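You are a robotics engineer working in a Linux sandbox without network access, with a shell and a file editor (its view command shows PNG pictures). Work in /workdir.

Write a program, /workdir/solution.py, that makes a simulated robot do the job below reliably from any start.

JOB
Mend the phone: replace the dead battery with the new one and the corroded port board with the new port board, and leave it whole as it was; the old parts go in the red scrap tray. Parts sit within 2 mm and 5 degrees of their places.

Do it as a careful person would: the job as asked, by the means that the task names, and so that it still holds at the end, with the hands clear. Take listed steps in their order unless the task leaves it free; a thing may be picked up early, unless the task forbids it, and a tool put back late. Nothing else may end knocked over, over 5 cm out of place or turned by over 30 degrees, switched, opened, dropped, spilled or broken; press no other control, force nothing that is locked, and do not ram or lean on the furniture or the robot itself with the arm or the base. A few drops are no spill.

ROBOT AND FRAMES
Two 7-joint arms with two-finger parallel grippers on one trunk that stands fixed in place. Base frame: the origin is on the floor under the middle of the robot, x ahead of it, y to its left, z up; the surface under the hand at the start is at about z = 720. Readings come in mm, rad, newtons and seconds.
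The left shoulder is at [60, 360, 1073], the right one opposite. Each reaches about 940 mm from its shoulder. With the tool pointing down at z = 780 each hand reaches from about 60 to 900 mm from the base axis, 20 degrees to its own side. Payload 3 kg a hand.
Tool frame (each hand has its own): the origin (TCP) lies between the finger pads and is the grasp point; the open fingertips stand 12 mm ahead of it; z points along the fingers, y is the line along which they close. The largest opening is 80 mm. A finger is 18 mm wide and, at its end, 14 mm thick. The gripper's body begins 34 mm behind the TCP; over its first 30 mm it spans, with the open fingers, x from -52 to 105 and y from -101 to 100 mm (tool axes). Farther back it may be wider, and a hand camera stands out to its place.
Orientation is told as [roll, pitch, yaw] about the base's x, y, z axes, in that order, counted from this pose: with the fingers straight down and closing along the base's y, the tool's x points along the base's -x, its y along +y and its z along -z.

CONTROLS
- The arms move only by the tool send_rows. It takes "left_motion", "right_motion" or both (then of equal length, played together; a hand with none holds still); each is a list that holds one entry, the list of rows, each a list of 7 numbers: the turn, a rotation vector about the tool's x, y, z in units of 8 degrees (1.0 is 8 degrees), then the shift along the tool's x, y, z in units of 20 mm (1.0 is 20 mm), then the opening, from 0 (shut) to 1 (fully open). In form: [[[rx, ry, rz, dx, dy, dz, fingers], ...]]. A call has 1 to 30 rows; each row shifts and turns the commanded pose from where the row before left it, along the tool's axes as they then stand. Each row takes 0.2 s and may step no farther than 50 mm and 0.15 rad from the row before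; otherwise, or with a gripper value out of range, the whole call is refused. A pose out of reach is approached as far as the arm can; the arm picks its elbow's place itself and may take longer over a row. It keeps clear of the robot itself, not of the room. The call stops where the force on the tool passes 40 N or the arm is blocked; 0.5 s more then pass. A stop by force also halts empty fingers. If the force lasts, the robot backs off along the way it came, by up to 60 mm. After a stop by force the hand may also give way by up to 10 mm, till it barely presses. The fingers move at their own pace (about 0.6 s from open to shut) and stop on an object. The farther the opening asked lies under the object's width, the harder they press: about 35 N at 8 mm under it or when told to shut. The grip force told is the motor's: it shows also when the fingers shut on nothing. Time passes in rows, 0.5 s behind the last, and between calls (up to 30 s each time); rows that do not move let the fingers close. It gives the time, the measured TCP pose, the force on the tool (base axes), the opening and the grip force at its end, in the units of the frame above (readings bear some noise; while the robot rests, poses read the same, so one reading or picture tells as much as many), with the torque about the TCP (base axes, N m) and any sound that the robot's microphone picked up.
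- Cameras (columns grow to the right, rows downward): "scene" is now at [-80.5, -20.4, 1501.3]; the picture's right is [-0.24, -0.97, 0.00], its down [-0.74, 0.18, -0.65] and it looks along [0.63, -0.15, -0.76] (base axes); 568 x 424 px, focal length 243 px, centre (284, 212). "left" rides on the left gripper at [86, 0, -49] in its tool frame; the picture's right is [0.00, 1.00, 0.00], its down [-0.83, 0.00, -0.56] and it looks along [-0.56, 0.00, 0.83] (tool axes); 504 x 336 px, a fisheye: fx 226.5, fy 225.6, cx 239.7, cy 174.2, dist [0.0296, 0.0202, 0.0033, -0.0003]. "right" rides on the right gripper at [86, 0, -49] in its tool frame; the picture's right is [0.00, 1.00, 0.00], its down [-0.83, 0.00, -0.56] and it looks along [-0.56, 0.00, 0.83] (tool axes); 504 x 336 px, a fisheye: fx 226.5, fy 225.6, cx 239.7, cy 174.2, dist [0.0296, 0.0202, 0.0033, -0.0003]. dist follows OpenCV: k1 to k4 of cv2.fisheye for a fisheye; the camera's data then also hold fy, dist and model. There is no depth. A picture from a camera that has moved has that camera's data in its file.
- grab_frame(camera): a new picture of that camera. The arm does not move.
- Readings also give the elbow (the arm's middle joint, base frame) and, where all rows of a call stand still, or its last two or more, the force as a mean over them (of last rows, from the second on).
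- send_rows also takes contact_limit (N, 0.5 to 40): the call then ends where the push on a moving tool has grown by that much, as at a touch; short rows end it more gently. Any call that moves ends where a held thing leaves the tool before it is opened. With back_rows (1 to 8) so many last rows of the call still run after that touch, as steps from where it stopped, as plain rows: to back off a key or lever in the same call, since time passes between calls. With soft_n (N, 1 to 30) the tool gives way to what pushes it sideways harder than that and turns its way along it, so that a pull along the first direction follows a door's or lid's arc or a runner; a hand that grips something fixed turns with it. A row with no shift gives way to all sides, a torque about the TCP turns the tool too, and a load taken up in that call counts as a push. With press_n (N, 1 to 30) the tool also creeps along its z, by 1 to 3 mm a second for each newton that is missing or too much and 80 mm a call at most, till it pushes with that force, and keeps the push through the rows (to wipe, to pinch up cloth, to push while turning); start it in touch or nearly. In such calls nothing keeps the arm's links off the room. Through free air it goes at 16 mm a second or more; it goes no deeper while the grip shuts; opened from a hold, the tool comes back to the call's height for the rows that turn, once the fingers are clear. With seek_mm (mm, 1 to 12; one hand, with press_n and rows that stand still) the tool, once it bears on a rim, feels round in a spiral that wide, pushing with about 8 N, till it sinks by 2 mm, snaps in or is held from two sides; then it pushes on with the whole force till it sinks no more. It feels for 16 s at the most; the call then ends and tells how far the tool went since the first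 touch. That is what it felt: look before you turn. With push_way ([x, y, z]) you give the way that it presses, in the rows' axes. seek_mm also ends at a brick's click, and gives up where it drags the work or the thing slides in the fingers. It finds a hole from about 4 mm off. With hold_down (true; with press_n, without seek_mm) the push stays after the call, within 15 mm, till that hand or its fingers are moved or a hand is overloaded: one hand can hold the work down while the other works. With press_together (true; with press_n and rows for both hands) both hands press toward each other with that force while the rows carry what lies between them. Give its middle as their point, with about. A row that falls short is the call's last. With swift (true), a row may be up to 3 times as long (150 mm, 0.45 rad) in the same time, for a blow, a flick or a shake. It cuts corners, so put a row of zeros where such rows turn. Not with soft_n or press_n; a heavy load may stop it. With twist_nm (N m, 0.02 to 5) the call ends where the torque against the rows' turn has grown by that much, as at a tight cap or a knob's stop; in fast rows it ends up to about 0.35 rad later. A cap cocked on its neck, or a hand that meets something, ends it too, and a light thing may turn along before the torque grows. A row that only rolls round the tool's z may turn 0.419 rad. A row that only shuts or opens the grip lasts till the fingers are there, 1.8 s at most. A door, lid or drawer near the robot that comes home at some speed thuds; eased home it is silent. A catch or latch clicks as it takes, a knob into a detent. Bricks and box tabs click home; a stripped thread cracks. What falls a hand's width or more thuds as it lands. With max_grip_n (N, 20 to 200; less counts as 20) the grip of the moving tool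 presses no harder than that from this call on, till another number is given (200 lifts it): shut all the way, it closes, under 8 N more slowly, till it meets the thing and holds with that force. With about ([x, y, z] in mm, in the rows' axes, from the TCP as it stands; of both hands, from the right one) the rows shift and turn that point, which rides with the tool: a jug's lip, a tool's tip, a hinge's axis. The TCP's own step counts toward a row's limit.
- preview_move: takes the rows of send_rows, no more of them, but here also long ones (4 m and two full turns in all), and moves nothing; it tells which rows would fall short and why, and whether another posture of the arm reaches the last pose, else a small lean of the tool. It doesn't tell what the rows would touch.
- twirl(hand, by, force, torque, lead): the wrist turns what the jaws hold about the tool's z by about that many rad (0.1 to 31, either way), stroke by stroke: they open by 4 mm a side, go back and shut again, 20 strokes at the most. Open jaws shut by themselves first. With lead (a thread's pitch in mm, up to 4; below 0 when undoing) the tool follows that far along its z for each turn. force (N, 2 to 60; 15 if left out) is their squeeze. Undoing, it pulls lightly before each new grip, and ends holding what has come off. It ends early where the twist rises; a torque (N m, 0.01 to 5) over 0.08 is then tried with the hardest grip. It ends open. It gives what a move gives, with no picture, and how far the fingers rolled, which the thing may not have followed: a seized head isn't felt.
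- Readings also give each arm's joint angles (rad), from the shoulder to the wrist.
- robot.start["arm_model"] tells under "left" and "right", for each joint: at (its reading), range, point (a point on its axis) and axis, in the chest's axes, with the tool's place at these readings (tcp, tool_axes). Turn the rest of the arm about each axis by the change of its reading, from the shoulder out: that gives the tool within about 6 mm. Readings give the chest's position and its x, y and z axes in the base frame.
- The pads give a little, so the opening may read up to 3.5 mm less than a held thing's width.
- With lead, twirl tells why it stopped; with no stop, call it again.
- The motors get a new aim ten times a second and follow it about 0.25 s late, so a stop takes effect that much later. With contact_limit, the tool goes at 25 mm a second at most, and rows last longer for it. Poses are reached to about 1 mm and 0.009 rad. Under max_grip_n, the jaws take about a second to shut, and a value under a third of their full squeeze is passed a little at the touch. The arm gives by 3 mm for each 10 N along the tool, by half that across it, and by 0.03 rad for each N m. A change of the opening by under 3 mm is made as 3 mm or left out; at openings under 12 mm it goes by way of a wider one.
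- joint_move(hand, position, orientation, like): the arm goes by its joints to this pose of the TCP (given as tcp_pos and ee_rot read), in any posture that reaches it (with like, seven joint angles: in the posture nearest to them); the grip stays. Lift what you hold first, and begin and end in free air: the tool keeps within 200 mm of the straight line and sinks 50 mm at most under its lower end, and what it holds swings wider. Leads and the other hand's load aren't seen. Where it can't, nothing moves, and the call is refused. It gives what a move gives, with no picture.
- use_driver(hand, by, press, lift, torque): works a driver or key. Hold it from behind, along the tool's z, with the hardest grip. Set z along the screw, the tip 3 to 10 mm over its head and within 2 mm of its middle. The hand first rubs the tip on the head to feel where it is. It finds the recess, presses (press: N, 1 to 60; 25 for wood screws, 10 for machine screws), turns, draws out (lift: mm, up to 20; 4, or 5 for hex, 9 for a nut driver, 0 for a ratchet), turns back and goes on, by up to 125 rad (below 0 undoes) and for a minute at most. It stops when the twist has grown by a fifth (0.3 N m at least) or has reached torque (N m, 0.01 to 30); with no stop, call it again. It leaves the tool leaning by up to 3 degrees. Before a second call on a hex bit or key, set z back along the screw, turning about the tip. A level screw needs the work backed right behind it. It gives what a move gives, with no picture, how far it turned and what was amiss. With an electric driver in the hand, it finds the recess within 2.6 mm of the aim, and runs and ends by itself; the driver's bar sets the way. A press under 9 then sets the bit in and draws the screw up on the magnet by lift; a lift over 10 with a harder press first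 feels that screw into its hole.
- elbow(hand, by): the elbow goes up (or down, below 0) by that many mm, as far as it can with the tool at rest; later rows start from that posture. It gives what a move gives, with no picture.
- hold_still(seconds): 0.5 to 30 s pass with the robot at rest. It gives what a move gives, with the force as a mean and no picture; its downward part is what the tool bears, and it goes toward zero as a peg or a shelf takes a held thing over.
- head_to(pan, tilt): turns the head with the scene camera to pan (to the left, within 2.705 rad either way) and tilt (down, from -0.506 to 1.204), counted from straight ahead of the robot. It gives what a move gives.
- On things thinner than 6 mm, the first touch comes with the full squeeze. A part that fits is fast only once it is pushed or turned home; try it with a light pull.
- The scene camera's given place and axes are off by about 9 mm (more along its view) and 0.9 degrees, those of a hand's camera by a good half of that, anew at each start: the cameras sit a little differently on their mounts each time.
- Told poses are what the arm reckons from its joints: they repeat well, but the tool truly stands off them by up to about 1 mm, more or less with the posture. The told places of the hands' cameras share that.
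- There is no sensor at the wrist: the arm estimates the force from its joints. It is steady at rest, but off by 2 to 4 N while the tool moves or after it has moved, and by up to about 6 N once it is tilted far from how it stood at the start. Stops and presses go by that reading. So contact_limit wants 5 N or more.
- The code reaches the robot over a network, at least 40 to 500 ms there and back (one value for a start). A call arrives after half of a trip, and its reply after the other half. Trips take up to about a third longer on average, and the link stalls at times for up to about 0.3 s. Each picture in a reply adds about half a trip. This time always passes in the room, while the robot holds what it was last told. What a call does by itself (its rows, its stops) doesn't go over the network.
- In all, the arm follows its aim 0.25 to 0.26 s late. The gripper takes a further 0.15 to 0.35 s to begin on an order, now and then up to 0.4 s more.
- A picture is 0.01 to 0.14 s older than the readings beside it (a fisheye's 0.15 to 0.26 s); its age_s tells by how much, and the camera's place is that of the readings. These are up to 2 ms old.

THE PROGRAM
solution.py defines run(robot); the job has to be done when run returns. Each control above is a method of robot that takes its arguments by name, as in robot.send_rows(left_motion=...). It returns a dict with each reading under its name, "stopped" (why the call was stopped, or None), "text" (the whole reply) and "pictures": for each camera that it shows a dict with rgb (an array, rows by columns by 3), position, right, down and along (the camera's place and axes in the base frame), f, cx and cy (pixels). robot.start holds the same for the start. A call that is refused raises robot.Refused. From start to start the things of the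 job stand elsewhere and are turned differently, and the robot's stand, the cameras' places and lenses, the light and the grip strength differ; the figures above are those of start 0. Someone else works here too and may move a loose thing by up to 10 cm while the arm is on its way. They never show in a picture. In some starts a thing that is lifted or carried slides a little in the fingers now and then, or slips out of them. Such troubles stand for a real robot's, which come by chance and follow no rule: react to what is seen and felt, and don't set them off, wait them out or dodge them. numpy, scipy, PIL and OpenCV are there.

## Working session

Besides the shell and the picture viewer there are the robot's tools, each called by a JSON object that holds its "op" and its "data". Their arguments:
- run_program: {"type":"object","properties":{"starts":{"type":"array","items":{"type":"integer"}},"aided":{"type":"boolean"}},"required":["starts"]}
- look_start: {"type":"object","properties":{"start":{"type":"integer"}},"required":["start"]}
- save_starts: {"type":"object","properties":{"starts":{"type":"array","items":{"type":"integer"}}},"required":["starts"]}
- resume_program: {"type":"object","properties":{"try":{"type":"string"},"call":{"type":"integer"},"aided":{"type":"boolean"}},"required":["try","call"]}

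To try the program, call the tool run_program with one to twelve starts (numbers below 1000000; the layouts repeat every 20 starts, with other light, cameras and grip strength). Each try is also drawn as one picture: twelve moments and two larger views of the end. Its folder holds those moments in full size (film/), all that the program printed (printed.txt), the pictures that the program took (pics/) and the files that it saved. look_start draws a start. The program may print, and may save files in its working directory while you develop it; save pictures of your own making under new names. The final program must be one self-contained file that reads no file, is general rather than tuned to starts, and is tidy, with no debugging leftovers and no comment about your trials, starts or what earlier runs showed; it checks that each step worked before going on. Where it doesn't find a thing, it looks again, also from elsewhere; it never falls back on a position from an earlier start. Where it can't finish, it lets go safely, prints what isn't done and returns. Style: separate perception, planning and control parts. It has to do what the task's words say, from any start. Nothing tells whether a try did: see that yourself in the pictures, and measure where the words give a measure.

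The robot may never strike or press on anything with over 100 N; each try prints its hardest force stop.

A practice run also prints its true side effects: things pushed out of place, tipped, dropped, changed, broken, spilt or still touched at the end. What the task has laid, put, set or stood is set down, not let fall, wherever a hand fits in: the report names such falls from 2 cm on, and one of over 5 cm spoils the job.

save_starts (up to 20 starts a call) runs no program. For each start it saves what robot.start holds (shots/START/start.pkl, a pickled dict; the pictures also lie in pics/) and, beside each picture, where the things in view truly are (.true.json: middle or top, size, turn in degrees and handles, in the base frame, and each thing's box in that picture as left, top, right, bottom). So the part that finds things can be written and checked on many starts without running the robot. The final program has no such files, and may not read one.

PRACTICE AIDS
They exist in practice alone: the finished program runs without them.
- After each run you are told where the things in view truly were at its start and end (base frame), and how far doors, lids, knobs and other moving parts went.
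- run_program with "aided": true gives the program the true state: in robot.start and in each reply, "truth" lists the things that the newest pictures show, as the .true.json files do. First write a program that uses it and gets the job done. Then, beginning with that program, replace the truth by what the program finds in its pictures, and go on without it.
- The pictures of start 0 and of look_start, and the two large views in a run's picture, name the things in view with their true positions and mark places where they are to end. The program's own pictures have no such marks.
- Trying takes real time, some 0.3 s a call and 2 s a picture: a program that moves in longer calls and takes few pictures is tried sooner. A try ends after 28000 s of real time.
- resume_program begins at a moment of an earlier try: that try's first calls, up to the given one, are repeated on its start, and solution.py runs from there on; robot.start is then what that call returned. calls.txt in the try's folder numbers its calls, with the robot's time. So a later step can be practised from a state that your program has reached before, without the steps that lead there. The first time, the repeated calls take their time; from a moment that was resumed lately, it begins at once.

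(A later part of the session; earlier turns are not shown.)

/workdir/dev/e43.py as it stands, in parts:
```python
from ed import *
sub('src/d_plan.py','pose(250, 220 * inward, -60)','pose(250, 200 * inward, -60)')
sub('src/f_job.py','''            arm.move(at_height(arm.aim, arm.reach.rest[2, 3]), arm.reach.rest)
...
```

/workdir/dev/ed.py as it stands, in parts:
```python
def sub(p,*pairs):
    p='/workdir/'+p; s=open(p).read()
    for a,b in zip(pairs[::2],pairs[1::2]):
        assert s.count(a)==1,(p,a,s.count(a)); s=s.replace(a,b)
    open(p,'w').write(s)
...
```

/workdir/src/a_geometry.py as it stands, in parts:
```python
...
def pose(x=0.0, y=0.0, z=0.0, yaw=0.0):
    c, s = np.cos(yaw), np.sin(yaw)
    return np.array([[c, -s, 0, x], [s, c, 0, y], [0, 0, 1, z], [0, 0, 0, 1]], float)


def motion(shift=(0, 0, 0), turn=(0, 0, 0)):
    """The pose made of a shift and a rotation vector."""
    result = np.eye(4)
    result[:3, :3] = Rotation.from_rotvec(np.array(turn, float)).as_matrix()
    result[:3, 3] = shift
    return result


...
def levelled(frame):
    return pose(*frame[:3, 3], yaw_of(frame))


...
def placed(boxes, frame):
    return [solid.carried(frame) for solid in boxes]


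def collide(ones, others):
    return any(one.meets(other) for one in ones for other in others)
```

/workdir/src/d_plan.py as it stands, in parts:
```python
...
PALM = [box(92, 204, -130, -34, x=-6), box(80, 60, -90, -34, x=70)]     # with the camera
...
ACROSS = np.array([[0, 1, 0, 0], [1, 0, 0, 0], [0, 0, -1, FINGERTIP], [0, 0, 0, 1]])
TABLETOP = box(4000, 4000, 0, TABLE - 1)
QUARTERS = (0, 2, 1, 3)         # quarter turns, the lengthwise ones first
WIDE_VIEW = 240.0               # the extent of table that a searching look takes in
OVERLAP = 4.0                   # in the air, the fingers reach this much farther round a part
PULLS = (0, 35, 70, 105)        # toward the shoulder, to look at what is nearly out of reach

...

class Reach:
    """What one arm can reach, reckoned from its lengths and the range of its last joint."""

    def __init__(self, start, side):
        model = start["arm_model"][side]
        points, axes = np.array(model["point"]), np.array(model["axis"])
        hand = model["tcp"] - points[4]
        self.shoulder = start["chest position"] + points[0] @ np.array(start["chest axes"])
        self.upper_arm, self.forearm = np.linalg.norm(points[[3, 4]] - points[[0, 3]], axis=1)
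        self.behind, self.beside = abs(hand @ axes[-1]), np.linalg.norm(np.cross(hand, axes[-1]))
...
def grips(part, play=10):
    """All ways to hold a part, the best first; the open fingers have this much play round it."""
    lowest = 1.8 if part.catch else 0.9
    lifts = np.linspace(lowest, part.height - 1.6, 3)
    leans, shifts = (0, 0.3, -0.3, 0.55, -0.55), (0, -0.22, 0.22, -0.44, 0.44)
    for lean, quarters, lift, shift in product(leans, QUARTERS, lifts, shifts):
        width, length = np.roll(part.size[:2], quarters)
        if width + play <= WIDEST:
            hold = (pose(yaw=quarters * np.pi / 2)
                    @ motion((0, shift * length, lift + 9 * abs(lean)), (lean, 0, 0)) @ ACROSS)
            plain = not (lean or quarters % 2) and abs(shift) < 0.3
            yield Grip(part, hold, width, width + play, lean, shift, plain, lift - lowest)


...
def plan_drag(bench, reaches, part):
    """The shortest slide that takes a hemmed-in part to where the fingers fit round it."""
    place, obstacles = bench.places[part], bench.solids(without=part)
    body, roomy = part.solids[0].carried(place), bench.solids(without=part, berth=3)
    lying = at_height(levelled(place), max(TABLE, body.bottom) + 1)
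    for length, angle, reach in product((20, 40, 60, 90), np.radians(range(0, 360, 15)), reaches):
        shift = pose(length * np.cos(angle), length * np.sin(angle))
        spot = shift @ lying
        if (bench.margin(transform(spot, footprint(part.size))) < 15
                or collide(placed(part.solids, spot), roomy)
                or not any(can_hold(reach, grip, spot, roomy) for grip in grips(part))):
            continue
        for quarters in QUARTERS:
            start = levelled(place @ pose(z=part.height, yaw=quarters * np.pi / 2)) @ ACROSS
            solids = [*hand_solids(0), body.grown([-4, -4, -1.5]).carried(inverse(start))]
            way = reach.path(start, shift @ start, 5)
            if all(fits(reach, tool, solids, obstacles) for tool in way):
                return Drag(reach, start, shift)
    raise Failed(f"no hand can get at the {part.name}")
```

```bash
cd /workdir; cat src/c_percept.py
```

```text
# ======================================================================================
# Perception
# ======================================================================================

NOMINAL_MOUNT = np.array([[0, -0.8272, -0.5619, 86], [1, 0, 0, 0],
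                          [0, -0.5619, 0.8272, -49], [0, 0, 0, 1]])
FISHEYE_RIM = 1.03      # angle off the axis at which the lens's picture ends
FAINT_EDGE = 5.0        # grey levels; a weaker step counts as no edge
FLAT = (0, 1, 5)        # freedoms of a thing that lies on a known surface: x, y, yaw
UPRIGHT = (0, 1, 2, 5)
FREE = (0, 1, 2, 3, 4, 5)
LIKELY, SURE, CLEAR = 0.5, 0.65, 0.8    # scores of a sighting
WORK_AREA, WORK_RADIUS = pose(600, 0, TABLE), 520       # the table within the arms' reach
TOP_THICKNESS = 35.0
STRAY = 130.0           # how far from its last place a thing is looked for in one picture


class View:
    """A picture, the pose of its camera, and the boxes that block part of its sight."""

    def __init__(self, picture, tool=None, mount=None, blockers=()):
        self.rgb = picture["rgb"].astype(np.float32)
        self.focal = np.array([picture["f"], picture.get("fy", picture["f"])])
        self.centre = np.array([picture["cx"], picture["cy"]])
        self.distortion = picture["dist"] if picture.get("model") == "fisheye" else None
        self.tool, self.blockers = tool, list(blockers)
        if tool is None:
            self.camera = np.eye(4)
            self.camera[:3] = np.transpose([picture[key] for key in
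                                            ("right", "down", "along", "position")])
        else:
            self.camera = tool @ mount

    def project(self, points, camera=None):
        local = transform(inverse(self.camera if camera is None else camera), points)
        if self.distortion is None:
            return self.centre + self.focal * local[..., :2] / np.maximum(local[..., 2:], 1)
        radius = np.linalg.norm(local[..., :2], axis=-1, keepdims=True) + 1e-9
        angle = np.arctan2(radius, local[..., 2:])
        bent = angle * np.polyval([*self.distortion[::-1], 1], angle ** 2)
        return self.centre + self.focal * local[..., :2] * bent / radius

    def sees(self, points, blockers=()):
        """Which points lie inside the picture with no box in front of them."""
        pixels = self.project(points)
        seen = np.all((pixels > 3) & (pixels < np.array(self.rgb.shape[1::-1]) - 4), axis=-1)
        eye = self.camera[:3, 3]
        seen &= unit(points - eye) @ self.camera[:3, 2] > np.cos(FISHEYE_RIM)
        for solid in [*self.blockers, *blockers]:
            seen &= ~solid.grown(-1.2).hides(points, eye)
        return seen

    def slid_to(self, place, z):
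        """The pose at height z that lies on the same line of sight as place."""
        ray = (place - self.camera)[:3, 3]
        return pose(*ray * (z - place[2, 3]) / ray[2]) @ place

    def sample(self, pixels):
        flat = pixels.reshape(len(pixels), -1, 2).astype(np.float32)
        values = cv2.remap(self.rgb, flat, None, cv2.INTER_CUBIC, borderMode=cv2.BORDER_REPLICATE)
        return values.reshape(*pixels.shape[:-1], 3)

    def from_above(self, grid, z):
        """The picture laid on the level plane at z, and the cells that it covers."""
        points = grid.points(z)
        return self.sample(self.project(points)), self.sees(points)


@dataclass
class Grid:
    """Square cells round a centre; the first index runs along x, the second along y."""
    centre: np.ndarray
    radius: float
    cell: float

    @property
    def half(self):
        return int(np.ceil(self.radius / self.cell))

    def points(self, z):
        steps = np.arange(-self.half, self.half + 1) * self.cell
        x, y = np.meshgrid(self.centre[0] + steps, self.centre[1] + steps, indexing="ij")
        return np.dstack([x, y, np.full_like(x, z)])

    def index(self, points):
        cells = np.rint((points[..., :2] - self.centre[:2]) / self.cell).astype(int) + self.half
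        cells = np.clip(cells, 0, 2 * self.half)
        return cells[..., 0], cells[..., 1]


@dataclass
class Sighting:
    pose: np.ndarray
    score: float        # share of the visible model edges that the pictures bear out


def candidates(view, model, guess, radius, swing=np.pi, count=4):
    """Rough poses of a level thing within radius and swing of guess, by matching its edges."""
    centre = guess[:3, 3]
    range_to = np.linalg.norm(view.camera[:3, 3] - centre)
    cell = max(min(model.radius / 28, 4), 0.6 * range_to / view.focal[0])
    places = Grid(centre, radius, cell)
    border = int(model.radius / cell) + 2
    area = Grid(centre, (places.half + border - 0.5) * cell, cell)

    @cache
    def layer(level):
        return view.from_above(area, centre[2] + level * 2 * cell)

    @cache
    def slopes(colour, level):
        image, seen = layer(level)
        mixed = image @ np.float32(LIGHT if colour == ANY else colour)
        smooth = cv2.GaussianBlur(mixed, (0, 0), 1.1)
        slope = np.array(np.gradient(smooth)) * ndimage.binary_erosion(seen, border_value=1)
        return slope / (np.hypot(*slope) + np.float32(3))

    spots = []
    for edge in model.edges:
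        stride = max(1, round(2.5 * cell / edge.spacing))
        spots += [(edge.colour, round(point[2] / (2 * cell)), point[:2], normal[:2])
                  for point, normal in zip(edge.points[::stride, -1], edge.normals[::stride])]
    swing = min(swing, np.pi / 2) if model.symmetric else swing
    size, yaws = 2 * places.half + 1, yaw_of(guess) + np.arange(-swing, swing, np.pi / 48)
    scores = np.zeros((len(yaws), size, size), np.float32)
    for score, yaw in zip(scores, yaws):
        turn = pose(yaw=yaw)[:2, :2]
        for colour, level, point, normal in spots:
            i, j = np.rint(turn @ point / cell).astype(int) + border
            slope = slopes(colour, level)[:, i:i + size, j:j + size]
            step = np.einsum("c,cij->ij", np.float32(-turn @ normal), slope)
            score += np.abs(step) if colour == ANY else step
    found, points = [], places.points(centre[2])
    for _ in range(count):
        k, i, j = np.unravel_index(scores.argmax(), scores.shape)
        found.append(pose(*points[i, j], yaws[k]))
        scores[np.abs(wrapped(yaws - yaws[k])) < 0.5,
               max(i - 4, 0):i + 5, max(j - 4, 0):j + 5] = -np.inf
    return found


@dataclass
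class EdgeMatches:
    """Model points, and for each the spot across its edge where the picture's step lies."""
    points: np.ndarray
    pixels: np.ndarray
    normals: np.ndarray
    weights: np.ndarray

    def misses(self, view, frame, camera=None):
        offsets = view.project(transform(frame, self.points), camera) - self.pixels
        return np.sum(offsets * self.normals, axis=1)


def match_edges(view, model, frame, reach):
    """Search reach pixels to both sides of each visible model edge for its step in colour."""
    eye = transform(inverse(frame), view.camera[:3, 3])
    points = np.concatenate([edge.silhouette(eye) for edge in model.edges])
    outward = np.concatenate([edge.normals for edge in model.edges])
    colours = np.concatenate([[edge.colour] * len(edge.normals) for edge in model.edges])
    seen = view.sees(transform(frame, points), placed(model.solids, frame))
    if not seen.any():
        return EdgeMatches(np.zeros((0, 3)), np.zeros((0, 2)), np.zeros((0, 2)), np.zeros(0))
    points, outward, colours = points[seen], outward[seen], colours[seen]
    pixels, ahead, outside = (view.project(transform(frame, points + 0.3 * step))
                              for step in (0, np.cross([0, 0, 1], outward), outward))
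    along = unit(ahead - pixels)
    across = along[:, ::-1] * [1, -1]
    across *= np.sign(np.sum((outside - pixels) * across, axis=1, keepdims=True))
    offsets = np.arange(-reach - 2, reach + 2.01, 0.25)
    strips = (pixels[:, None, None] + across[:, None, None] * offsets[:, None, None]
              + along[:, None, None] * np.arange(-1.5, 2)[:, None])
    profiles = view.sample(strips).mean(axis=2)
    drops = -12 * ndimage.gaussian_filter1d(profiles, 2.5, axis=1, order=1, mode="nearest")
    steps = np.where(colours.any(axis=1, keepdims=True), np.einsum("nsc,nc->ns", drops, colours),
                     np.linalg.norm(drops, axis=-1))
    before, middle, after = steps[:, 7:-9], steps[:, 8:-8], steps[:, 9:-7]
    peaks = np.where((middle >= before) & (middle > after), middle, 0)
    rows = np.arange(len(peaks))
    chosen = np.argmax(peaks * (1 - 0.4 * (offsets[8:-8] / reach) ** 2), axis=1)
    left, top, right = before[rows, chosen], middle[rows, chosen], after[rows, chosen]
    fine = np.clip(0.5 * (right - left) / (2 * top - left - right + 1e-9), -1, 1)
    found = pixels + across * (offsets[8:-8][chosen] + 0.25 * fine)[:, None]
    weights = np.clip((peaks[rows, chosen] - FAINT_EDGE) / (2 * FAINT_EDGE), 0, 1)
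    return EdgeMatches(points, found, across, weights)


def agreement(views, matches, model, frame):
    hits = np.concatenate([(np.abs(match.misses(view, frame)) < 1) & (match.weights > 0)
                           for view, match in zip(views, matches)])
    enough = (0.3 if model.seat is None else 0.5) * len(model.spots) * len(views)
    return hits.sum() / max(len(hits), enough)


def nudged(frame, values, freedoms=FREE):
    """The pose moved in its own axes; turns count in hundredths of a radian."""
    full = np.zeros(6)
    full[list(freedoms)] = values
    return frame @ motion(full[:3], full[3:] / 100)


def fit(views, model, guess, freedoms=FLAT, reaches=(6, 3, 1.5), damping=0.1):
    """Refine a thing's pose till its edges lie on those in the pictures."""
    frame = guess
    for reach in reaches:
        matches = [match_edges(view, model, frame, reach) for view in views]

        def residuals(values):
            moved = nudged(frame, values, freedoms)
            return np.concatenate([damping * values] + [match.weights * match.misses(view, moved)
                                                        for view, match in zip(views, matches)])

        solution = least_squares(residuals, np.zeros(len(freedoms)), loss="cauchy",
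                                 f_scale=reach / 3, xtol=1e-4, ftol=1e-4)
        frame = nudged(frame, solution.x, freedoms)
    return Sighting(frame, agreement(views, matches, model, frame))


def best(sightings):
    return max(sightings, key=lambda sighting: sighting.score)


def detect(views, model, guess, radius, swing=np.pi, freedoms=FLAT):
    """The best sighting of a level thing within radius and swing of guess."""
    return best(fit(views, model, rough, freedoms, (5, 3, 1.5))
                for rough in candidates(views[0], model, guess, radius, swing))


def shows_face(views, part, place):
    """Whether the inside of a part's outline looks as it should; its two faces share one."""
    if not part.upturned:
        return fit(views, markings(part), place, reaches=[1.5]).score > 0.3
    points = transform(place, Grid(np.zeros(2), 0.36, 0.04).points(0.5) * part.size)
    images = [view.sample(view.project(points)) for view in views if view.sees(points).all()]
    return not part.blank or any(
        np.std(cv2.GaussianBlur(image, (0, 0), 0.8) - cv2.GaussianBlur(image, (0, 0), 2)) < 3
        for image in images)


def fit_mount(views, model, guess, mount):
    """Where a camera truly sits on its hand, from several views of a thing at a known height."""
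    frame = guess
    starts = [detect([view], model, guess, 35, 0.15, FREE).pose for view in views]
    for reach in (4, 3, 1.5, 1.5):
        matches = [match_edges(view, model, start, reach) for view, start in zip(views, starts)]

        def residuals(values):
            moved, seat = nudged(frame, values[6:], FLAT), nudged(mount, values[:6])
            return np.concatenate([0.1 * values] + [
                match.weights * match.misses(view, moved, view.tool @ seat)
                for view, match in zip(views, matches)])

        values = least_squares(residuals, np.zeros(9), loss="soft_l1", f_scale=0.4).x
        frame, mount = nudged(frame, values[6:], FLAT), nudged(mount, values[:6])
        starts = [frame] * len(views)
        for view in views:
            view.camera = view.tool @ mount
    return mount, Sighting(frame, agreement(views, matches, model, frame))


class Bench:
    """What is known of the bench: where each thing lies and where the table is bare."""

    def __init__(self, view):
        """Take stock from a picture of the whole bench."""
        found = {}
        for thing in (*HOLDERS, LEAFLET):
            model = CLOSED_PHONE if thing is PHONE else thing
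            sighting = detect([view], model, WORK_AREA, WORK_RADIUS, freedoms=UPRIGHT)
            if sighting.score > {PHONE: CLEAR, LEAFLET: LIKELY}.get(thing, SURE):
                found[thing] = sighting.pose
            elif thing is not LEAFLET:
                raise Failed(f"the {thing.name} is not in sight")
        # How large the things look tells how high the camera truly is over the table.
        error = np.median([place[2, 3] for place in found.values()]) - TABLE
        self.places = {thing: raised(view.slid_to(place, TABLE + error), -error)
                       for thing, place in found.items()}
        view.camera = raised(view.camera, -error)
        self.grid = Grid(self.places[PHONE][:2, 3].copy(), 420, 4)
        self.margins = ndimage.distance_transform_edt(self._bare_table(view)) * self.grid.cell
        self.places.update({part: self.seat(part)
                            for part in (COVER, COIL, SPEAKER, DEAD_BATTERY, OLD_BOARD)})
        on_mat = pose(*self.places[MAT][:2, 3], TABLE + MAT.height, yaw_of(self.places[PHONE]))
        self.places.update({NEW_BATTERY: on_mat, NEW_BOARD: on_mat})

    def _bare_table(self, view):
        """The cells of the patch that has the colour of the table round the holders."""
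        image, seen = view.from_above(self.grid, TABLE)
        points = self.grid.points(TABLE)
        known = np.any([holder.solids[0].grown(18).carried(self.places[holder]).holds(points)
                        for holder in HOLDERS], axis=0)
        border = ndimage.binary_dilation(known, iterations=4) & ~known
        tone = np.log(cv2.GaussianBlur(image, (0, 0), 1).clip(0) + 10)
        tone -= np.median(tone[border], axis=0)
        matching = seen & (np.ptp(tone, axis=-1) < 0.1) & (np.abs(tone.mean(axis=-1)) < 0.35)
        patches, _ = ndimage.label(ndimage.binary_opening(matching | known, iterations=2))
        table = patches == np.bincount(patches[border & matching]).argmax()
        table = ndimage.binary_closing(table, iterations=2)
        # The side of the table's top that faces the camera looks like more table.
        rays = points - [0, 0, TOP_THICKNESS] - view.camera[:3, 3]
        return table & table[self.grid.index(points + rays / rays[..., 2:] * TOP_THICKNESS)]

    def margin(self, points):
        """How far points keep from the table's edge and from unknown things on it."""
        return self.margins[self.grid.index(points)].min()

    def solids(self, without=None, berth=0.0):
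        """The room that the things take up, widened by berth."""
        without = without and self.face(without)
        return [solid.grown(thing.berth).grown([berth, berth, 0])
                for thing, place in self.places.items() if thing is not without
                for solid in placed(thing.solids, place)]

    def seat(self, part):
        return self.places[PHONE] @ part.seat

    def face(self, thing):
        """The model of a thing that is the way up that it was last seen."""
        return thing if thing in self.places else thing.reverse

    def lying_on(self, holder):
        room = box(holder.width, holder.length, -5, 60).carried(self.places[holder])
        return [part for part, place in self.places.items()
                if part.seat is not None and room.holds(place[:3, 3])]

    def neighbours(self, part):
        """The loose parts that may have strayed up to this one."""
        kept = [other for holder in HOLDERS for other in self.lying_on(holder)]
        return [other for other, place in self.places.items()
                if other.seat is not None and other not in (part, *kept)
                and apart(place, self.places[part]) < part.radius + other.radius + STRAY]

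    def looks_of(self, holder):
        """A holder's model, partly hidden by what lies on it."""
        into = inverse(self.places[holder])
        return replace(holder, solids=holder.solids + [
            part.solids[0].carried(into @ self.places[part]) for part in self.lying_on(holder)])

    def rested(self, part, place):
        """The pose of a part that lies level on whatever is under place."""
        seat, place = self.seat(part), levelled(place)
        if alike(place, seat):
            return at_height(place, seat[2, 3])
        under = box(part.width - 4, part.length - 4, -500, 3).carried(place)
        tops = [solid.top for solid in self.solids(without=part) if solid.meets(under)]
        ceiling = min(under.top, TABLE + PHONE.height + 1)
        return at_height(place, max([TABLE] + [top for top in tops if top < ceiling]))

    def shift(self, by):
        """Move the whole map along the table."""
        self.places = {thing: pose(*by) @ place for thing, place in self.places.items()}
        self.grid.centre += by

    def note(self, thing, place):
        """Record a thing's place; what lies on a holder goes along with it."""
        if thing.reverse in self.places:
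            self.places[thing] = self.places.pop(thing.reverse)
        if thing.symmetric and turned(place, self.places[thing]) > np.pi / 2:
            place = place @ pose(yaw=np.pi)
        for part in self.lying_on(thing) if thing in HOLDERS else ():
            self.places[part] = place @ inverse(self.places[thing]) @ self.places[part]
        self.places[thing] = place

    def track(self, views):
        """Follow the holders that the views should show; gives those that are missing there."""
        missing = []
        for holder in HOLDERS:
            last, model = self.places[holder], self.looks_of(holder)
            if np.mean([view.sees(transform(last, holder.spots)) for view in views]) < 0.25:
                continue
            sighting = fit(views, model, last, damping=0.5)
            # A view from the side is too coarse to tell of a small shift.
            if sighting.score > SURE and apart(views[0].camera, last) < holder.radius:
                self.note(holder, sighting.pose)
            elif sighting.score < LIKELY:
                sighting = detect(views, model, last, STRAY, swing=0.5)
                if sighting.score > CLEAR and apart(sighting.pose, last) > 15:
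                    self.note(holder, sighting.pose)
                else:
                    missing.append(holder)
        return missing

    def spot(self, views, thing, guess):
        """The best sighting of a thing at guess or, failing that, round it."""
        if thing in HOLDERS:
            model = self.looks_of(thing)
            sightings = [fit(views, model, guess)]
            if best(sightings).score < CLEAR:
                sightings.append(detect(views, model, guess, STRAY, swing=np.pi / 2))
            return best(sightings)
        self.track(views)
        sightings = [self._measure(views, thing, guess)]
        for height in sorted(TABLE + np.array([5, 20, 37]), key=lambda z: abs(z - guess[2, 3])):
            if best(sightings).score < CLEAR:
                sightings += [self._measure(views, thing, rough) for rough in
                              candidates(views[0], thing, at_height(guess, height), STRAY)]
        return best(sightings)

    def spot_in_any(self, views, part, guess):
        """Of the sightings in each of the views, the one that all of them bear out best."""
        return best(self._measure(views, part, self.spot([view], part, guess).pose)
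                    for view in views)

    def _measure(self, views, part, guess):
        """A part near guess: at rest on what is under it, unless the views tell otherwise."""
        free = fit(views, part, fit(views, part, guess, UPRIGHT).pose, FREE, (4, 2, 1.5))
        flat = fit(views, part, self.rested(part, free.pose), FLAT, (3, 1.5))
        sighting = flat if flat.score > free.score - 0.08 else free
        return sighting if shows_face(views, part, sighting.pose) else Sighting(sighting.pose, 0)
```

```bash
cd /workdir; cat dev/t1.py; echo ------; cat dev/t3.py; echo ------; cat dev/h2.py; echo ------; cat dev/hooks.py; echo -----; cat dev/x2.py; echo -----; cat dev/moved.py; echo ----; cat dev/crowd.py; echo ---; cat dev/stress.py; echo; cat dev/ed.py
```

```text
exec(open('/workdir/dev/sv.py').read())
def pics(r): return sorted(glob.glob('/workdir/runs/%s/pics/*_[rl]*.png'%r))
def im(f):
    a=np.ascontiguousarray(np.array(Image.open(f).convert('RGB'))[::-1,::-1]); cv2.putText(a,f.split('start')[1].replace('/pics/',' ')[:-4],(6,20),0,.6,(255,255,0),2); return a
------
exec(open('/workdir/dev/t1.py').read())
import time
st=pickle.load(open('/workdir/shots/5/start.pkl','rb'))
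class R: start=st
arms=[Arm(R,'right'),Arm(R,'left')]
b=Bench(S('/workdir/runs/030_start605/pics/005_scene'))
for k,p in b.places.items(): print(k.name,desc(p))
b.shift(np.array([660,-18])-b.places[PHONE][:2,3])
print(desc(b.places[LEAFLET]))
b.places[SPEAKER]=pose(723,-248,720,np.radians(157))
b.places[COIL]=pose(660,-150,720,np.pi); b.places[COVER]=pose(540,-6,720,np.pi)
print(transform(inverse(b.places[LEAFLET]),b.places[SPEAKER][:3,3]))
for a in arms:
  for g in grips(SPEAKER):
    if g.deeper or abs(g.hold[1,3])>7 and g.plain: continue
    T=b.places[SPEAKER]@g.hold
    hits=[(k.name,i) for k,p in b.places.items() if k is not SPEAKER for i,s in enumerate(placed(hand_solids(g.opening,g.width),T)) if collide([s],[q.grown(k.berth) for q in placed(k.solids,p)])]
    if np.allclose((g.hold@inverse(ACROSS))[:2,3],0): print(a.side,desc(g.hold@inverse(ACROSS)),a.reach.covers(T),round(a.reach.slack(T)),round(a.reach.twist(T),2),hits,collide(placed(hand_solids(g.opening,g.width),T),[TABLETOP]))
------
from g4 import *
import time
ims=[]
def outline(im,grid,b,col,s=2):
    q=transform(b.frame,np.array([[-1,-1,1],[1,-1,1],[1,1,1],[-1,1,1]])*b.half); i,j=grid.index(q)
    cv2.polylines(im,[np.c_[j,i].astype(np.int32)*s],True,col,1)
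for n in range(20):
    d=truth(n); st=load('/workdir/shots/%d/start.pkl'%n); v=View(st['pictures']['scene']); t=time.time()
    try: b=Bench(v)
    except Failed as e: print(n,e); continue
    im,_=v.from_above(b.grid,TABLE); im=np.clip(im,0,255); im[(b.margins>15)]=im[(b.margins>15)]*[.7,1,.7]; im=big(im.astype(np.uint8),2)
    PH=at_height(TP(d['back cover']),720); b.shift((PH-b.places[PHONE])[:2,3]); b.note(PHONE,PH)
    o='%d %.0fs'%(n,time.time()-t); t=time.time()
    if 'leaflet' in d and LEAFLET in b.places: o+=' leaf %s'%desc(inverse(at_height(TP(d['leaflet']),720)@pose(y=-96.5))@b.places[LEAFLET])[[0,1,5]].round()
    b.places[TRAY]=TP(d['red scrap tray']); b.places[NEW_BATTERY]=TP(d['new battery']); b.places[NEW_BOARD]=TP(d['new port board'])
    class R: start=st
    arms=[Arm(R,'right'),Arm(R,'left')]; rs=[a.reach for a in arms]
    if n==7: rs=rs[::-1]
    for w,p,g in STEPS[:10]:
        try: r,grip,stage,sp=vars(plan_transfer(b,rs,p,g,[])).values()
        except Failed as e: o+=' FAIL '+str(e); continue
        if r is rs[1]: rs=rs[::-1]
        b.note(p,b.rested(p,sp)); h=desc(grip.hold@inverse(ACROSS))
        o+=' |%s%s %s %s'%('R' if r is arms[0].reach else 'L','' if stage is g else '!',h[[1,2,3,5]].round().astype(int) if abs(h[[1,3,5]]).max()>1 or h[2]>2 else '', desc(inverse(PH)@sp)[[0,1,4,5]].round().astype(int) if stage is not SEAT else '')
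        outline(im,b.grid,p.solids[0].carried(sp),(255,0,255))
    if LEAFLET in b.places: outline(im,b.grid,LEAFLET.solids[0].carried(b.places[LEAFLET]),(0,0,255))
    print(o,'%.0fs'%(time.time()-t)); ims.append(im[::-1,::-1])
save(grid(ims,4),'a')
------


# ---- development hooks
import pickle as _pk, time as _tm, traceback as _tb
np.set_printoptions(suppress=True, linewidth=200, precision=2)
def desc(T): return np.r_[T[:3,3],np.degrees(Rotation.from_matrix(T[:3,:3]@(FINGERS_DOWN[:3,:3] if T[2,2]<0 else np.eye(3))).as_euler('xyz'))].round(1)
LOG=open('log.txt','w'); JL=open('joints.txt','w')
def log(*a): LOG.write(' '.join(map(str,a))+'\n'); LOG.flush()
KEY=('new port board','new battery','back cover','red scrap tray','new parts mat','leaflet','clamped phone','loudspeaker','coil plate','dead battery','corroded port board')
class Spy:
    def __init__(s, r): s.r=r; s.start=r.start; s.Refused=r.Refused; s.n=0; s.pics=0; s.truth={}
    def __getattr__(s, k):
        f=getattr(s.r,k)
        def call(**kw):
            if s.n>900 or s.pics>260: raise RuntimeError('practice cap')
            d=f(**kw); s.n+=1; s.pics+=k=='grab_frame'
            if k=='grab_frame':
                log(s.n,'pic',kw['camera'])
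                if kw['camera']=='scene': _pk.dump(d['pictures']['scene'],open('s%03d.pkl'%s.n,'wb'))
            elif k=='joint_move':
                h=kw['hand']; log('%d t%.0f %s JM'%(s.n,d['t'],h[0]),np.array(d[h+'_tcp_pos']),'off',np.array(d[h+'_tcp_pos'])-kw['position'],np.array(d[h+'_joint angles']),np.round(d[h+'_elbow']),'o%.1f'%d[h+'_opening'],'STOP '+d['stopped'][:200] if d['stopped'] else '')
            elif k=='send_rows':
                h='left' if 'left_motion' in kw else 'right'
                JL.write(' '.join(map(str,[s.n,int(h=='left'),*d[h+'_tcp_pos'],*d[h+'_ee_rot'],*d[h+'_joint angles'],int('out of reach' in d['text'])]))+'\n'); JL.flush()
                log('%d t%.0f %s n%d %s %s o%.1f g%.0f F%s %s %s %s'%(s.n,d['t'],h[0],len(kw[h+'_motion'][0]),np.array(d[h+'_tcp_pos']),np.degrees(d[h+'_ee_rot']).round(1),d[h+'_opening'],d[h+'_gripper_force'],np.array(d[h+'_ft_force']),'CL' if 'contact_limit' in kw else '',d.get('heard',''),'touch' if 'as much as was asked' in (d['stopped'] or '') else ('STOP '+d['stopped'][:200] if d['stopped'] else '')))
            for t in d.get('truth') or []:
                if t['name'] not in KEY or 'centre' not in t: continue
                v=np.array([*t.get('centre',t.get('top')),t['yaw'],t.get('tilt',0)]); o=s.truth.get(t['name'])
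                if o is None or np.abs((v-o+180)%360-180).max()>1.5:
                    s.truth[t['name']]=v
                    if o is not None: log('   truth',t['name'],v)
            return d
        return call
def _wrap(owner,name,after):
    f=getattr(owner,name) if not isinstance(owner,dict) else owner[name]
    def g(*a,**k):
        t=_tm.process_time(); r=f(*a,**k); after(r,_tm.process_time()-t,*a,**k); return r
    if isinstance(owner,dict): owner[name]=g
    else: setattr(owner,name,g)
def _state():
    b=REP[0].bench
    return dict(places={k.name:v for k,v in b.places.items()},centre=b.grid.centre,side=REP[0].arm.side,arms={a.side:(a.mount,a.height_error,a.calibrated) for a in (REP[0].arm,REP[0].idle)})
def _look(v,t,arm,**k):
    _pk.dump(dict(rgb=v.rgb.astype(np.uint8),f=v.focal[0],fy=v.focal[1],cx=v.centre[0],cy=v.centre[1],dist=v.distortion,model='fisheye',tool=v.tool,mount=arm.mount,open=arm.opening,blockers=[(b.frame,b.half) for b in v.blockers],hold=arm.grip and (arm.grip.part.name,arm.grip.hold),truth=dict(SPY[0].truth),state=_state()),open('p%03d.pkl'%SPY[0].n,'wb'))
def _spot(r,t,b,views,thing,guess):
    log('  SPOT',SPY[0].n,thing.name,'%.2f'%r.score,desc(r.pose),'vs guess',desc(inverse(guess)@r.pose)[[0,1,2,5]],('seat %s'%desc(inverse(b.seat(thing))@r.pose) if thing.seat is not None and apart(b.seat(thing),r.pose)<15 else ''),'%.1fs'%t)
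REP,SPY=[],[]
_wrap(Arm,'look',_look); _wrap(Bench,'spot',_spot)
_wrap(Repair,'__init__',lambda r,t,s,robot:REP.append(s))
_note=Bench.note
def _note2(b,thing,place):
    if thing in HOLDERS and (apart(place,b.places[thing])>1.2 or turned(place,b.places[thing])>.01): log('    NOTE',thing.name,desc(inverse(b.places[thing])@place)[[0,1,5]])
    _note(b,thing,place)
Bench.note=_note2
_wrap(Bench,'track',lambda r,t,b,v:len(v)==1 and log('    track',[(h.name[:5],round(float(fit(v,b.looks_of(h),b.places[h]).score),2)) for h in r]))
_wrap(Bench,'__init__',lambda r,t,b,v:log('  BENCH',{k.name:desc(p)[[0,1,5]].tolist() for k,p in b.places.items() if k.seat is None}))
_wrap(Arm,'set_height',lambda r,t,a,h:log('  HEIGHT',a.side,round(a.height_error,2),desc(inverse(NOMINAL_MOUNT)@a.mount)))
_wrap(globals(),'fit_mount',lambda r,t,v,*a:log('  MOUNT',len(v),'%.2f'%r[1].score,desc(r[1].pose),'%.1fs'%t))
_wrap(globals(),'plan_transfer',lambda r,t,b,rs,p,g,m:r and log('  PLAN',p.name,type(r.goal).__name__,desc(r.grip.hold@inverse(ACROSS)),round(r.grip.deeper,1),round(r.grip.opening-r.grip.width),desc(r.spot),'%.1fs'%t))
_wrap(globals(),'plan_drag',lambda r,t,b,rs,p:log('  DRAG',p.name,desc(r.start),r.shift[:2,3],'%.1fs'%t))
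_print=print
def print(*a): a[0][:4] in ("Done","Tryi","Sear") or _print(*a); log('##',*a)
_run=run
def run(robot):
    SPY.append(Spy(robot)); t=_tm.time()
    try: _run(SPY[0])
    except Exception as e: log(_tb.format_exc()[:2500]); print("CRASH",repr(e)[:120])
    finally: log('real',round(_tm.time()-t),'cpu',round(_tm.process_time()))
-----

# ---- practice only: turn every part over and look at it
def _run(robot):
    s=Repair(robot); s.persist(s.prepare); b=s.bench
    def flip(part):
        if b.face(part).upturned: return True
        s.calibrate()
        if not s.locate(part): raise Failed('lost')
        if b.face(part).upturned: return True
        plan=plan_transfer(b,(s.arm.reach,s.idle.reach),part,HANDOVER,[])
        if plan.reach is s.idle.reach: s.change_arms(); return False
        s.pick(plan.grip)
        if plan.goal is HANDOVER: s.turn_over()
        else: s.put(plan.goal,plan.spot)
    for part in (NEW_BOARD,NEW_BATTERY,COVER,COIL,SPEAKER,OLD_BOARD,DEAD_BATTERY):
        s.persist(flip,part); log('FLIPPED',part.name); f=part.reverse
        for choice in (0,3): s.persist(s.inspect,f,b.places[f],choice)
    s.look_from(circling_stances(s.arm.reach,b.places[PHONE],WIDE_VIEW,s.obstacles()))
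    s.withdraw()
-----

# ---- practice only: pretend that things were moved, by shifting the belief
_adv=Repair.advance; _did=set()
def _adv2(s,part,goal):
    if _rng2[0] is None: _rng2[0]=np.random.default_rng(int(s.robot.start['pictures']['scene']['rgb'].sum())+1)
    rng=_rng2[0]; b=s.bench
    if (part,goal) not in _did:
        _did.add((part,goal)); things=[]
        if goal is SCRAP: things=[TRAY]
        elif part in (NEW_BOARD,NEW_BATTERY): things=[MAT if rng.random()<.6 else part]
        elif goal is SEAT: things=[part]
        if rng.random()<.2: things=[PHONE]
        for th in things:
            for _ in range(50):
                a=rng.uniform(0,6.3); d=rng.uniform(30,100); new=pose(d*np.cos(a),d*np.sin(a))@b.places[th]@pose(yaw=rng.uniform(-.3,.3))
                others=[x for t,p in b.places.items() if t is not th and not (th in HOLDERS and t in b.lying_on(th)) for x in placed(t.solids,p)]
                if not collide(placed(th.solids,raised(new,.5)),others):
                    log('   FAKE',th.name,round(d)); b.note(th,new); break
    return _adv(s,part,goal)
_rng2=[None]; Repair.advance=_adv2
----

# ---- practice only: slide one parked part up to another, and forget it
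_adv3=Repair.advance; _crowded=[]
def _crowd(s):
    rng=np.random.default_rng(int(s.robot.start['pictures']['scene']['rgb'].sum())+2); b=s.bench
    for k in range(6000):
        i,j=rng.permutation(3)[:2]; mover,victim=(COVER,COIL,SPEAKER)[i],(COVER,COIL,SPEAKER)[j]
        if i>j and k<4000: continue
        a=rng.uniform(0,6.3); d=rng.uniform(30,105); shift=pose(d*np.cos(a),d*np.sin(a)); place=b.places[mover]; body=mover.solids[0].carried(place)
        g=next(grips(victim))
        if not collide([body.carried(shift).grown([-5,-5,0])],placed(finger_solids(g.opening),b.places[victim]@g.hold)): continue
        start=levelled(place@pose(z=mover.height))@ACROSS; obs=b.solids(without=mover)
        solids=[*hand_solids(0),body.grown([1,1,-1]).carried(inverse(start))]
        if all(fits(s.arm.reach,t,solids,obs) for t in s.arm.reach.path(start,shift@start,5)):
            log('   DRAG-CROWD',mover.name,'to',victim.name,round(d)); s.drag(mover,start,shift); b.places[mover]=place; return
    log('   DRAG-CROWD none')
def _adv4(s,part,goal):
    if part is DEAD_BATTERY and not _crowded: _crowded.append(1); _crowd(s)
    return _adv3(s,part,goal)
Repair.advance=_adv4
---

# ---- practice only: drop the load at random
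_rng=[None]; _dropped=set()
_getattr=Spy.__getattr__
def _ga(s,k):
    f=_getattr(s,k)
    if k!='send_rows': return f
    def call(**kw):
        if _rng[0] is None: _rng[0]=np.random.default_rng(int(s.start['pictures']['scene']['rgb'].sum()))
        rng=_rng[0]; g=REP[0].arm.grip; h=[x for x in kw if x.endswith('_motion')][0]; rows=kw[h][0]
        far=np.abs(np.array(rows)[:,3:5]).sum()*20>60
        if g and far and 'contact_limit' not in kw and STEP[0] not in _dropped:
            _dropped.add(STEP[0])
            if rng.random()<0.6:
                i=int(rng.integers(0,max(1,len(rows)-2))); rows=[list(r) for r in rows[:i+4]]
                for r in rows[i:]: r[6]=(g.width+6)/80
                log('   DROP',g.part.name); f(**{h:[rows]}); d=f(**{h:[[[0]*6+[(g.width-12)/80]]*3]})
                d['stopped']='stopped: dropped'; return d
        return f(**kw)
    return call
Spy.__getattr__=_ga
STEP=[0]
_wrap(Repair,'persist',lambda *a:STEP.__setitem__(0,STEP[0]+1))

def sub(p,*pairs):
    p='/workdir/'+p; s=open(p).read()
    for a,b in zip(pairs[::2],pairs[1::2]):
        assert s.count(a)==1,(p,a,s.count(a)); s=s.replace(a,b)
    open(p,'w').write(s)
def between(p,a,b,new):
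    p='/workdir/'+p; s=open(p).read(); i=s.index(a); j=s.index(b,i) if b else len(s)
    open(p,'w').write(s[:i]+new+s[j:])
```

```bash
cd /workdir/dev; time python3 t3.py | cut -c1-200 | head -70; ls /workdir/runs/030_start605/ /workdir/runs/030_start605/film | head -40
```

```text
phone [669.73 -23.77 720.     0.     0.   178.76]
scrap tray [ 866.34 -152.08  720.      0.      0.     -0.81]
mat of new parts [ 487.18 -180.05  720.      0.      0.    -30.27]
leaflet [ 762.76 -310.81  720.      0.      0.    178.75]
back cover [669.73 -23.77 755.     0.     0.   178.76]
coil plate [669.86 -17.77 755.5    0.     0.   178.76]
loudspeaker [670.79  25.22 755.5    0.     0.   178.76]
dead battery [669.86 -17.77 755.5    0.     0.   178.76]
corroded port board [670.79  25.22 755.5    0.     0.   178.76]
new battery [ 487.18 -180.05  730.      0.      0.    178.76]
new port board [ 487.18 -180.05  730.      0.      0.    178.76]
[ 753.03 -305.04  720.      0.      0.    178.75]
[ 31.26 -56.37   0.  ]
right [0.  0.  1.8 0.  0.  0. ] True 106 0.22 [('leaflet', 0), ('leaflet', 1)] False
right [  0.    0.    1.8   0.    0.  180. ] False 106 -2.92 [('leaflet', 0)] False
right [ 0.   0.   1.8  0.   0.  90. ] True 106 1.79 [('leaflet', 0), ('leaflet', 1)] False
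right [  0.    0.    1.8   0.    0.  -90. ] True 106 -1.35 [('leaflet', 0)] False
right [ 0.    0.    4.5  17.19  0.    0.  ] True 70 0.21 [('leaflet', 1)] False
right [  0.     0.     4.5   17.19   0.   180.  ] False 133 -2.92 [('leaflet', 0)] False
right [ 0.    0.    4.5  17.19  0.   90.  ] True 149 1.79 [('leaflet', 0)] False
right [  0.     0.     4.5   17.19   0.   -90.  ] True 52 -1.35 [('leaflet', 0)] False
right [  0.     0.     4.5  -17.19   0.     0.  ] True 133 0.22 [('leaflet', 0), ('leaflet', 1)] False
right [  0.     0.     4.5  -17.19   0.   180.  ] False 70 -2.93 [('scrap tray', 1)] False
right [  0.     0.     4.5  -17.19   0.    90.  ] True 52 1.79 [('leaflet', 0), ('leaflet', 1)] False
right [  0.     0.     4.5  -17.19   0.   -90.  ] True 149 -1.36 [('leaflet', 0)] False
right [ 0.    0.    6.75 31.51  0.    0.  ] True 35 0.21 [('scrap tray', 0)] False
right [  0.     0.     6.75  31.51   0.   180.  ] False 146 -2.92 [('leaflet', 0)] False
right [ 0.    0.    6.75 31.51  0.   90.  ] True 171 1.78 [('leaflet', 0)] False
right [  0.     0.     6.75  31.51   0.   -90.  ] True 2 -1.35 [('scrap tray', 0), ('leaflet', 0)] False
right [  0.     0.     6.75 -31.51   0.     0.  ] True 146 0.23 [('leaflet', 0), ('leaflet', 1)] True
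right [  0.     0.     6.75 -31.51   0.   180.  ] False 35 -2.93 [('scrap tray', 0), ('scrap tray', 1)] True
right [  0.     0.     6.75 -31.51   0.    90.  ] True 2 1.79 [('scrap tray', 0), ('leaflet', 0), ('leaflet', 1)] True
right [  0.     0.     6.75 -31.51   0.   -90.  ] True 171 -1.36 [('leaflet', 0)] True
left [0.  0.  1.8 0.  0.  0. ] False -117 2.7 [('leaflet', 0), ('leaflet', 1)] False
left [  0.    0.    1.8   0.    0.  180. ] False -117 -0.44 [('leaflet', 0)] False
left [ 0.   0.   1.8  0.   0.  90. ] False -117 -2.01 [('leaflet', 0), ('leaflet', 1)] False
left [  0.    0.    1.8   0.    0.  -90. ] False -117 1.13 [('leaflet', 0)] False
left [ 0.    0.    4.5  17.19  0.    0.  ] False -101 2.7 [('leaflet', 1)] False
left [  0.     0.     4.5   17.19   0.   180.  ] False -141 -0.44 [('leaflet', 0)] False
left [ 0.    0.    4.5  17.19  0.   90.  ] False -67 -2.01 [('leaflet', 0)] False
left [  0.     0.     4.5   17.19   0.   -90.  ] False -179 1.13 [('leaflet', 0)] False
left [  0.     0.     4.5  -17.19   0.     0.  ] False -141 2.7 [('leaflet', 0), ('leaflet', 1)] False
left [  0.     0.     4.5  -17.19   0.   180.  ] False -101 -0.45 [('scrap tray', 1)] False
left [  0.     0.     4.5  -17.19   0.    90.  ] False -179 -2.01 [('leaflet', 0), ('leaflet', 1)] False
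left [  0.     0.     4.5  -17.19   0.   -90.  ] False -67 1.13 [('leaflet', 0)] False
left [ 0.    0.    6.75 31.51  0.    0.  ] False -93 2.69 [('scrap tray', 0)] False
left [  0.     0.     6.75  31.51   0.   180.  ] False -165 -0.44 [('leaflet', 0)] False
left [ 0.    0.    6.75 31.51  0.   90.  ] False -38 -2.01 [('leaflet', 0)] False
left [  0.     0.     6.75  31.51   0.   -90.  ] False -234 1.13 [('scrap tray', 0), ('leaflet', 0)] False
left [  0.     0.     6.75 -31.51   0.     0.  ] False -165 2.71 [('leaflet', 0), ('leaflet', 1)] True
left [  0.     0.     6.75 -31.51   0.   180.  ] False -93 -0.45 [('scrap tray', 0), ('scrap tray', 1)] True
left [  0.     0.     6.75 -31.51   0.    90.  ] False -234 -2.02 [('scrap tray', 0), ('leaflet', 0), ('leaflet', 1)] True
left [  0.     0.     6.75 -31.51   0.   -90.  ] False -38 1.13 [('leaflet', 0)] True
/workdir/runs/030_start605/:
calls.txt
film
film.png
pics
printed.txt
solution.py

/workdir/runs/030_start605/film:
00_0s.png
01_31s.png
02_58s.png
03_90s.png
04_119s.png
05_148s.png
06_178s.png
07_220s.png
08_281s.png
09_349s.png
10_433s.png
11_518s.png
real	0m8.086s
user	0m8.058s
sys	0m0.229s
```

```bash
cd /workdir/dev; cat > e35.py <<'E'
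from ed import *
sub('src/d_plan.py',
'''QUARTERS = (0, 2, 1, 3)         # quarter turns, the lengthwise ones first
''','''QUARTERS = (0, 2, 1, 3)         # quarter turns, the lengthwise ones first
HEADINGS = np.radians(range(0, 360, 15))
LEANS = (0, 0.3, -0.3, 0.43, -0.43, 0.55, -0.55)
''',
'''class Reach:
''','''def leant(lean):
    """ACROSS, tipped about the line of closing so that it stands on the fingertips' edge."""
    return motion((0, 0, 9 * abs(lean)), (lean, 0, 0)) @ ACROSS


class Reach:
''',
'''    leans, shifts = (0, 0.3, -0.3, 0.55, -0.55), (0, -0.22, 0.22, -0.44, 0.44)
    for lean, quarters, lift, shift in product(leans, QUARTERS, lifts, shifts):
''','''    shifts = (0, -0.22, 0.22, -0.44, 0.44)
    for lean, quarters, lift, shift in product(LEANS, QUARTERS, lifts, shifts):
''',
'''            hold = (pose(yaw=quarters * np.pi / 2)
                    @ motion((0, shift * length, lift + 9 * abs(lean)), (lean, 0, 0)) @ ACROSS)
''','''            hold = pose(yaw=quarters * np.pi / 2) @ pose(0, shift * length, lift) @ leant(lean)
''',
'''    for length, angle, reach in product((20, 40, 60, 90), np.radians(range(0, 360, 15)), reaches):
''','''    top = levelled(place @ pose(z=part.height))
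    starts = [top @ pose(yaw=yaw) @ leant(lean) for lean, yaw in product(LEANS, HEADINGS)]
    starts = [start for start in starts if not collide(placed(PALM, start), [TABLETOP, *obstacles])]
    for length, angle, reach in product((20, 40, 60, 90), HEADINGS, reaches):
''',
'''        for quarters in QUARTERS:
            start = levelled(place @ pose(z=part.height, yaw=quarters * np.pi / 2)) @ ACROSS
''','''        for start in starts:
''')
E
python3 e35.py; cat g4.py | head -40; cat sv.py | head -50
```

```text
from pv import *
import json
def truth(n):
    d={}
    for c in ('scene','left','right'):
        for t in json.load(open('/workdir/shots/%d/pics/000_%s.true.json'%(n,c)))['things']: d[t['name']]=t
    return d
def TP(t):
    c=t.get('centre',t.get('top')); z=t['foot_top_z'][0] if 'foot_top_z' in t else 720
    return pose(c[0],c[1],z,np.radians(t['yaw']))
if __name__=='__main__':
  for n in range(20):
    d=truth(n); PH=at_height(TP(d['back cover']),720); s=load('/workdir/shots/%d/start.pkl'%n)
    r=lambda k: desc(inverse(PH)@TP(d[k]))[[0,1,5]].round().astype(int) if k in d else None
    L=TP(d['leaflet']) if 'leaflet' in d else pose(); cl=[]
    for k in [k for k in ('new battery','new port board') if k in d]:
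        p=transform(inverse(L)@TP(d[k]),[[-30,110,0],[30,110,0],[100,35,0],[-100,35,0]]); cl.append(round(-96.5-p[:,1].max()))
    print(n,desc(PH)[[0,1,5]],'mat',r('new parts mat'),'nb',r('new battery'),'np',r('new port board'),'tray',r('red scrap tray'),'leaf',r('leaflet'),cl,s['head pan, tilt'],[k for k in d if k not in('new parts mat','new battery','new port board','red scrap tray','leaflet','back cover','clamped phone')])
  save(grid([load('/workdir/shots/%d/start.pkl'%n)['pictures']['scene']['rgb'][60:330,130:470] for n in range(20)],5),'a')
  save(big(load('/workdir/runs/009_start0/scene.pkl')['rgb'],2),'b')
exec(open('/workdir/dev/pv.py').read())
import json
from PIL import Image
def S(path):
    P=json.load(open(path+'.json')); P['rgb']=np.array(Image.open(path+'.png').convert('RGB')); return View(P)
```

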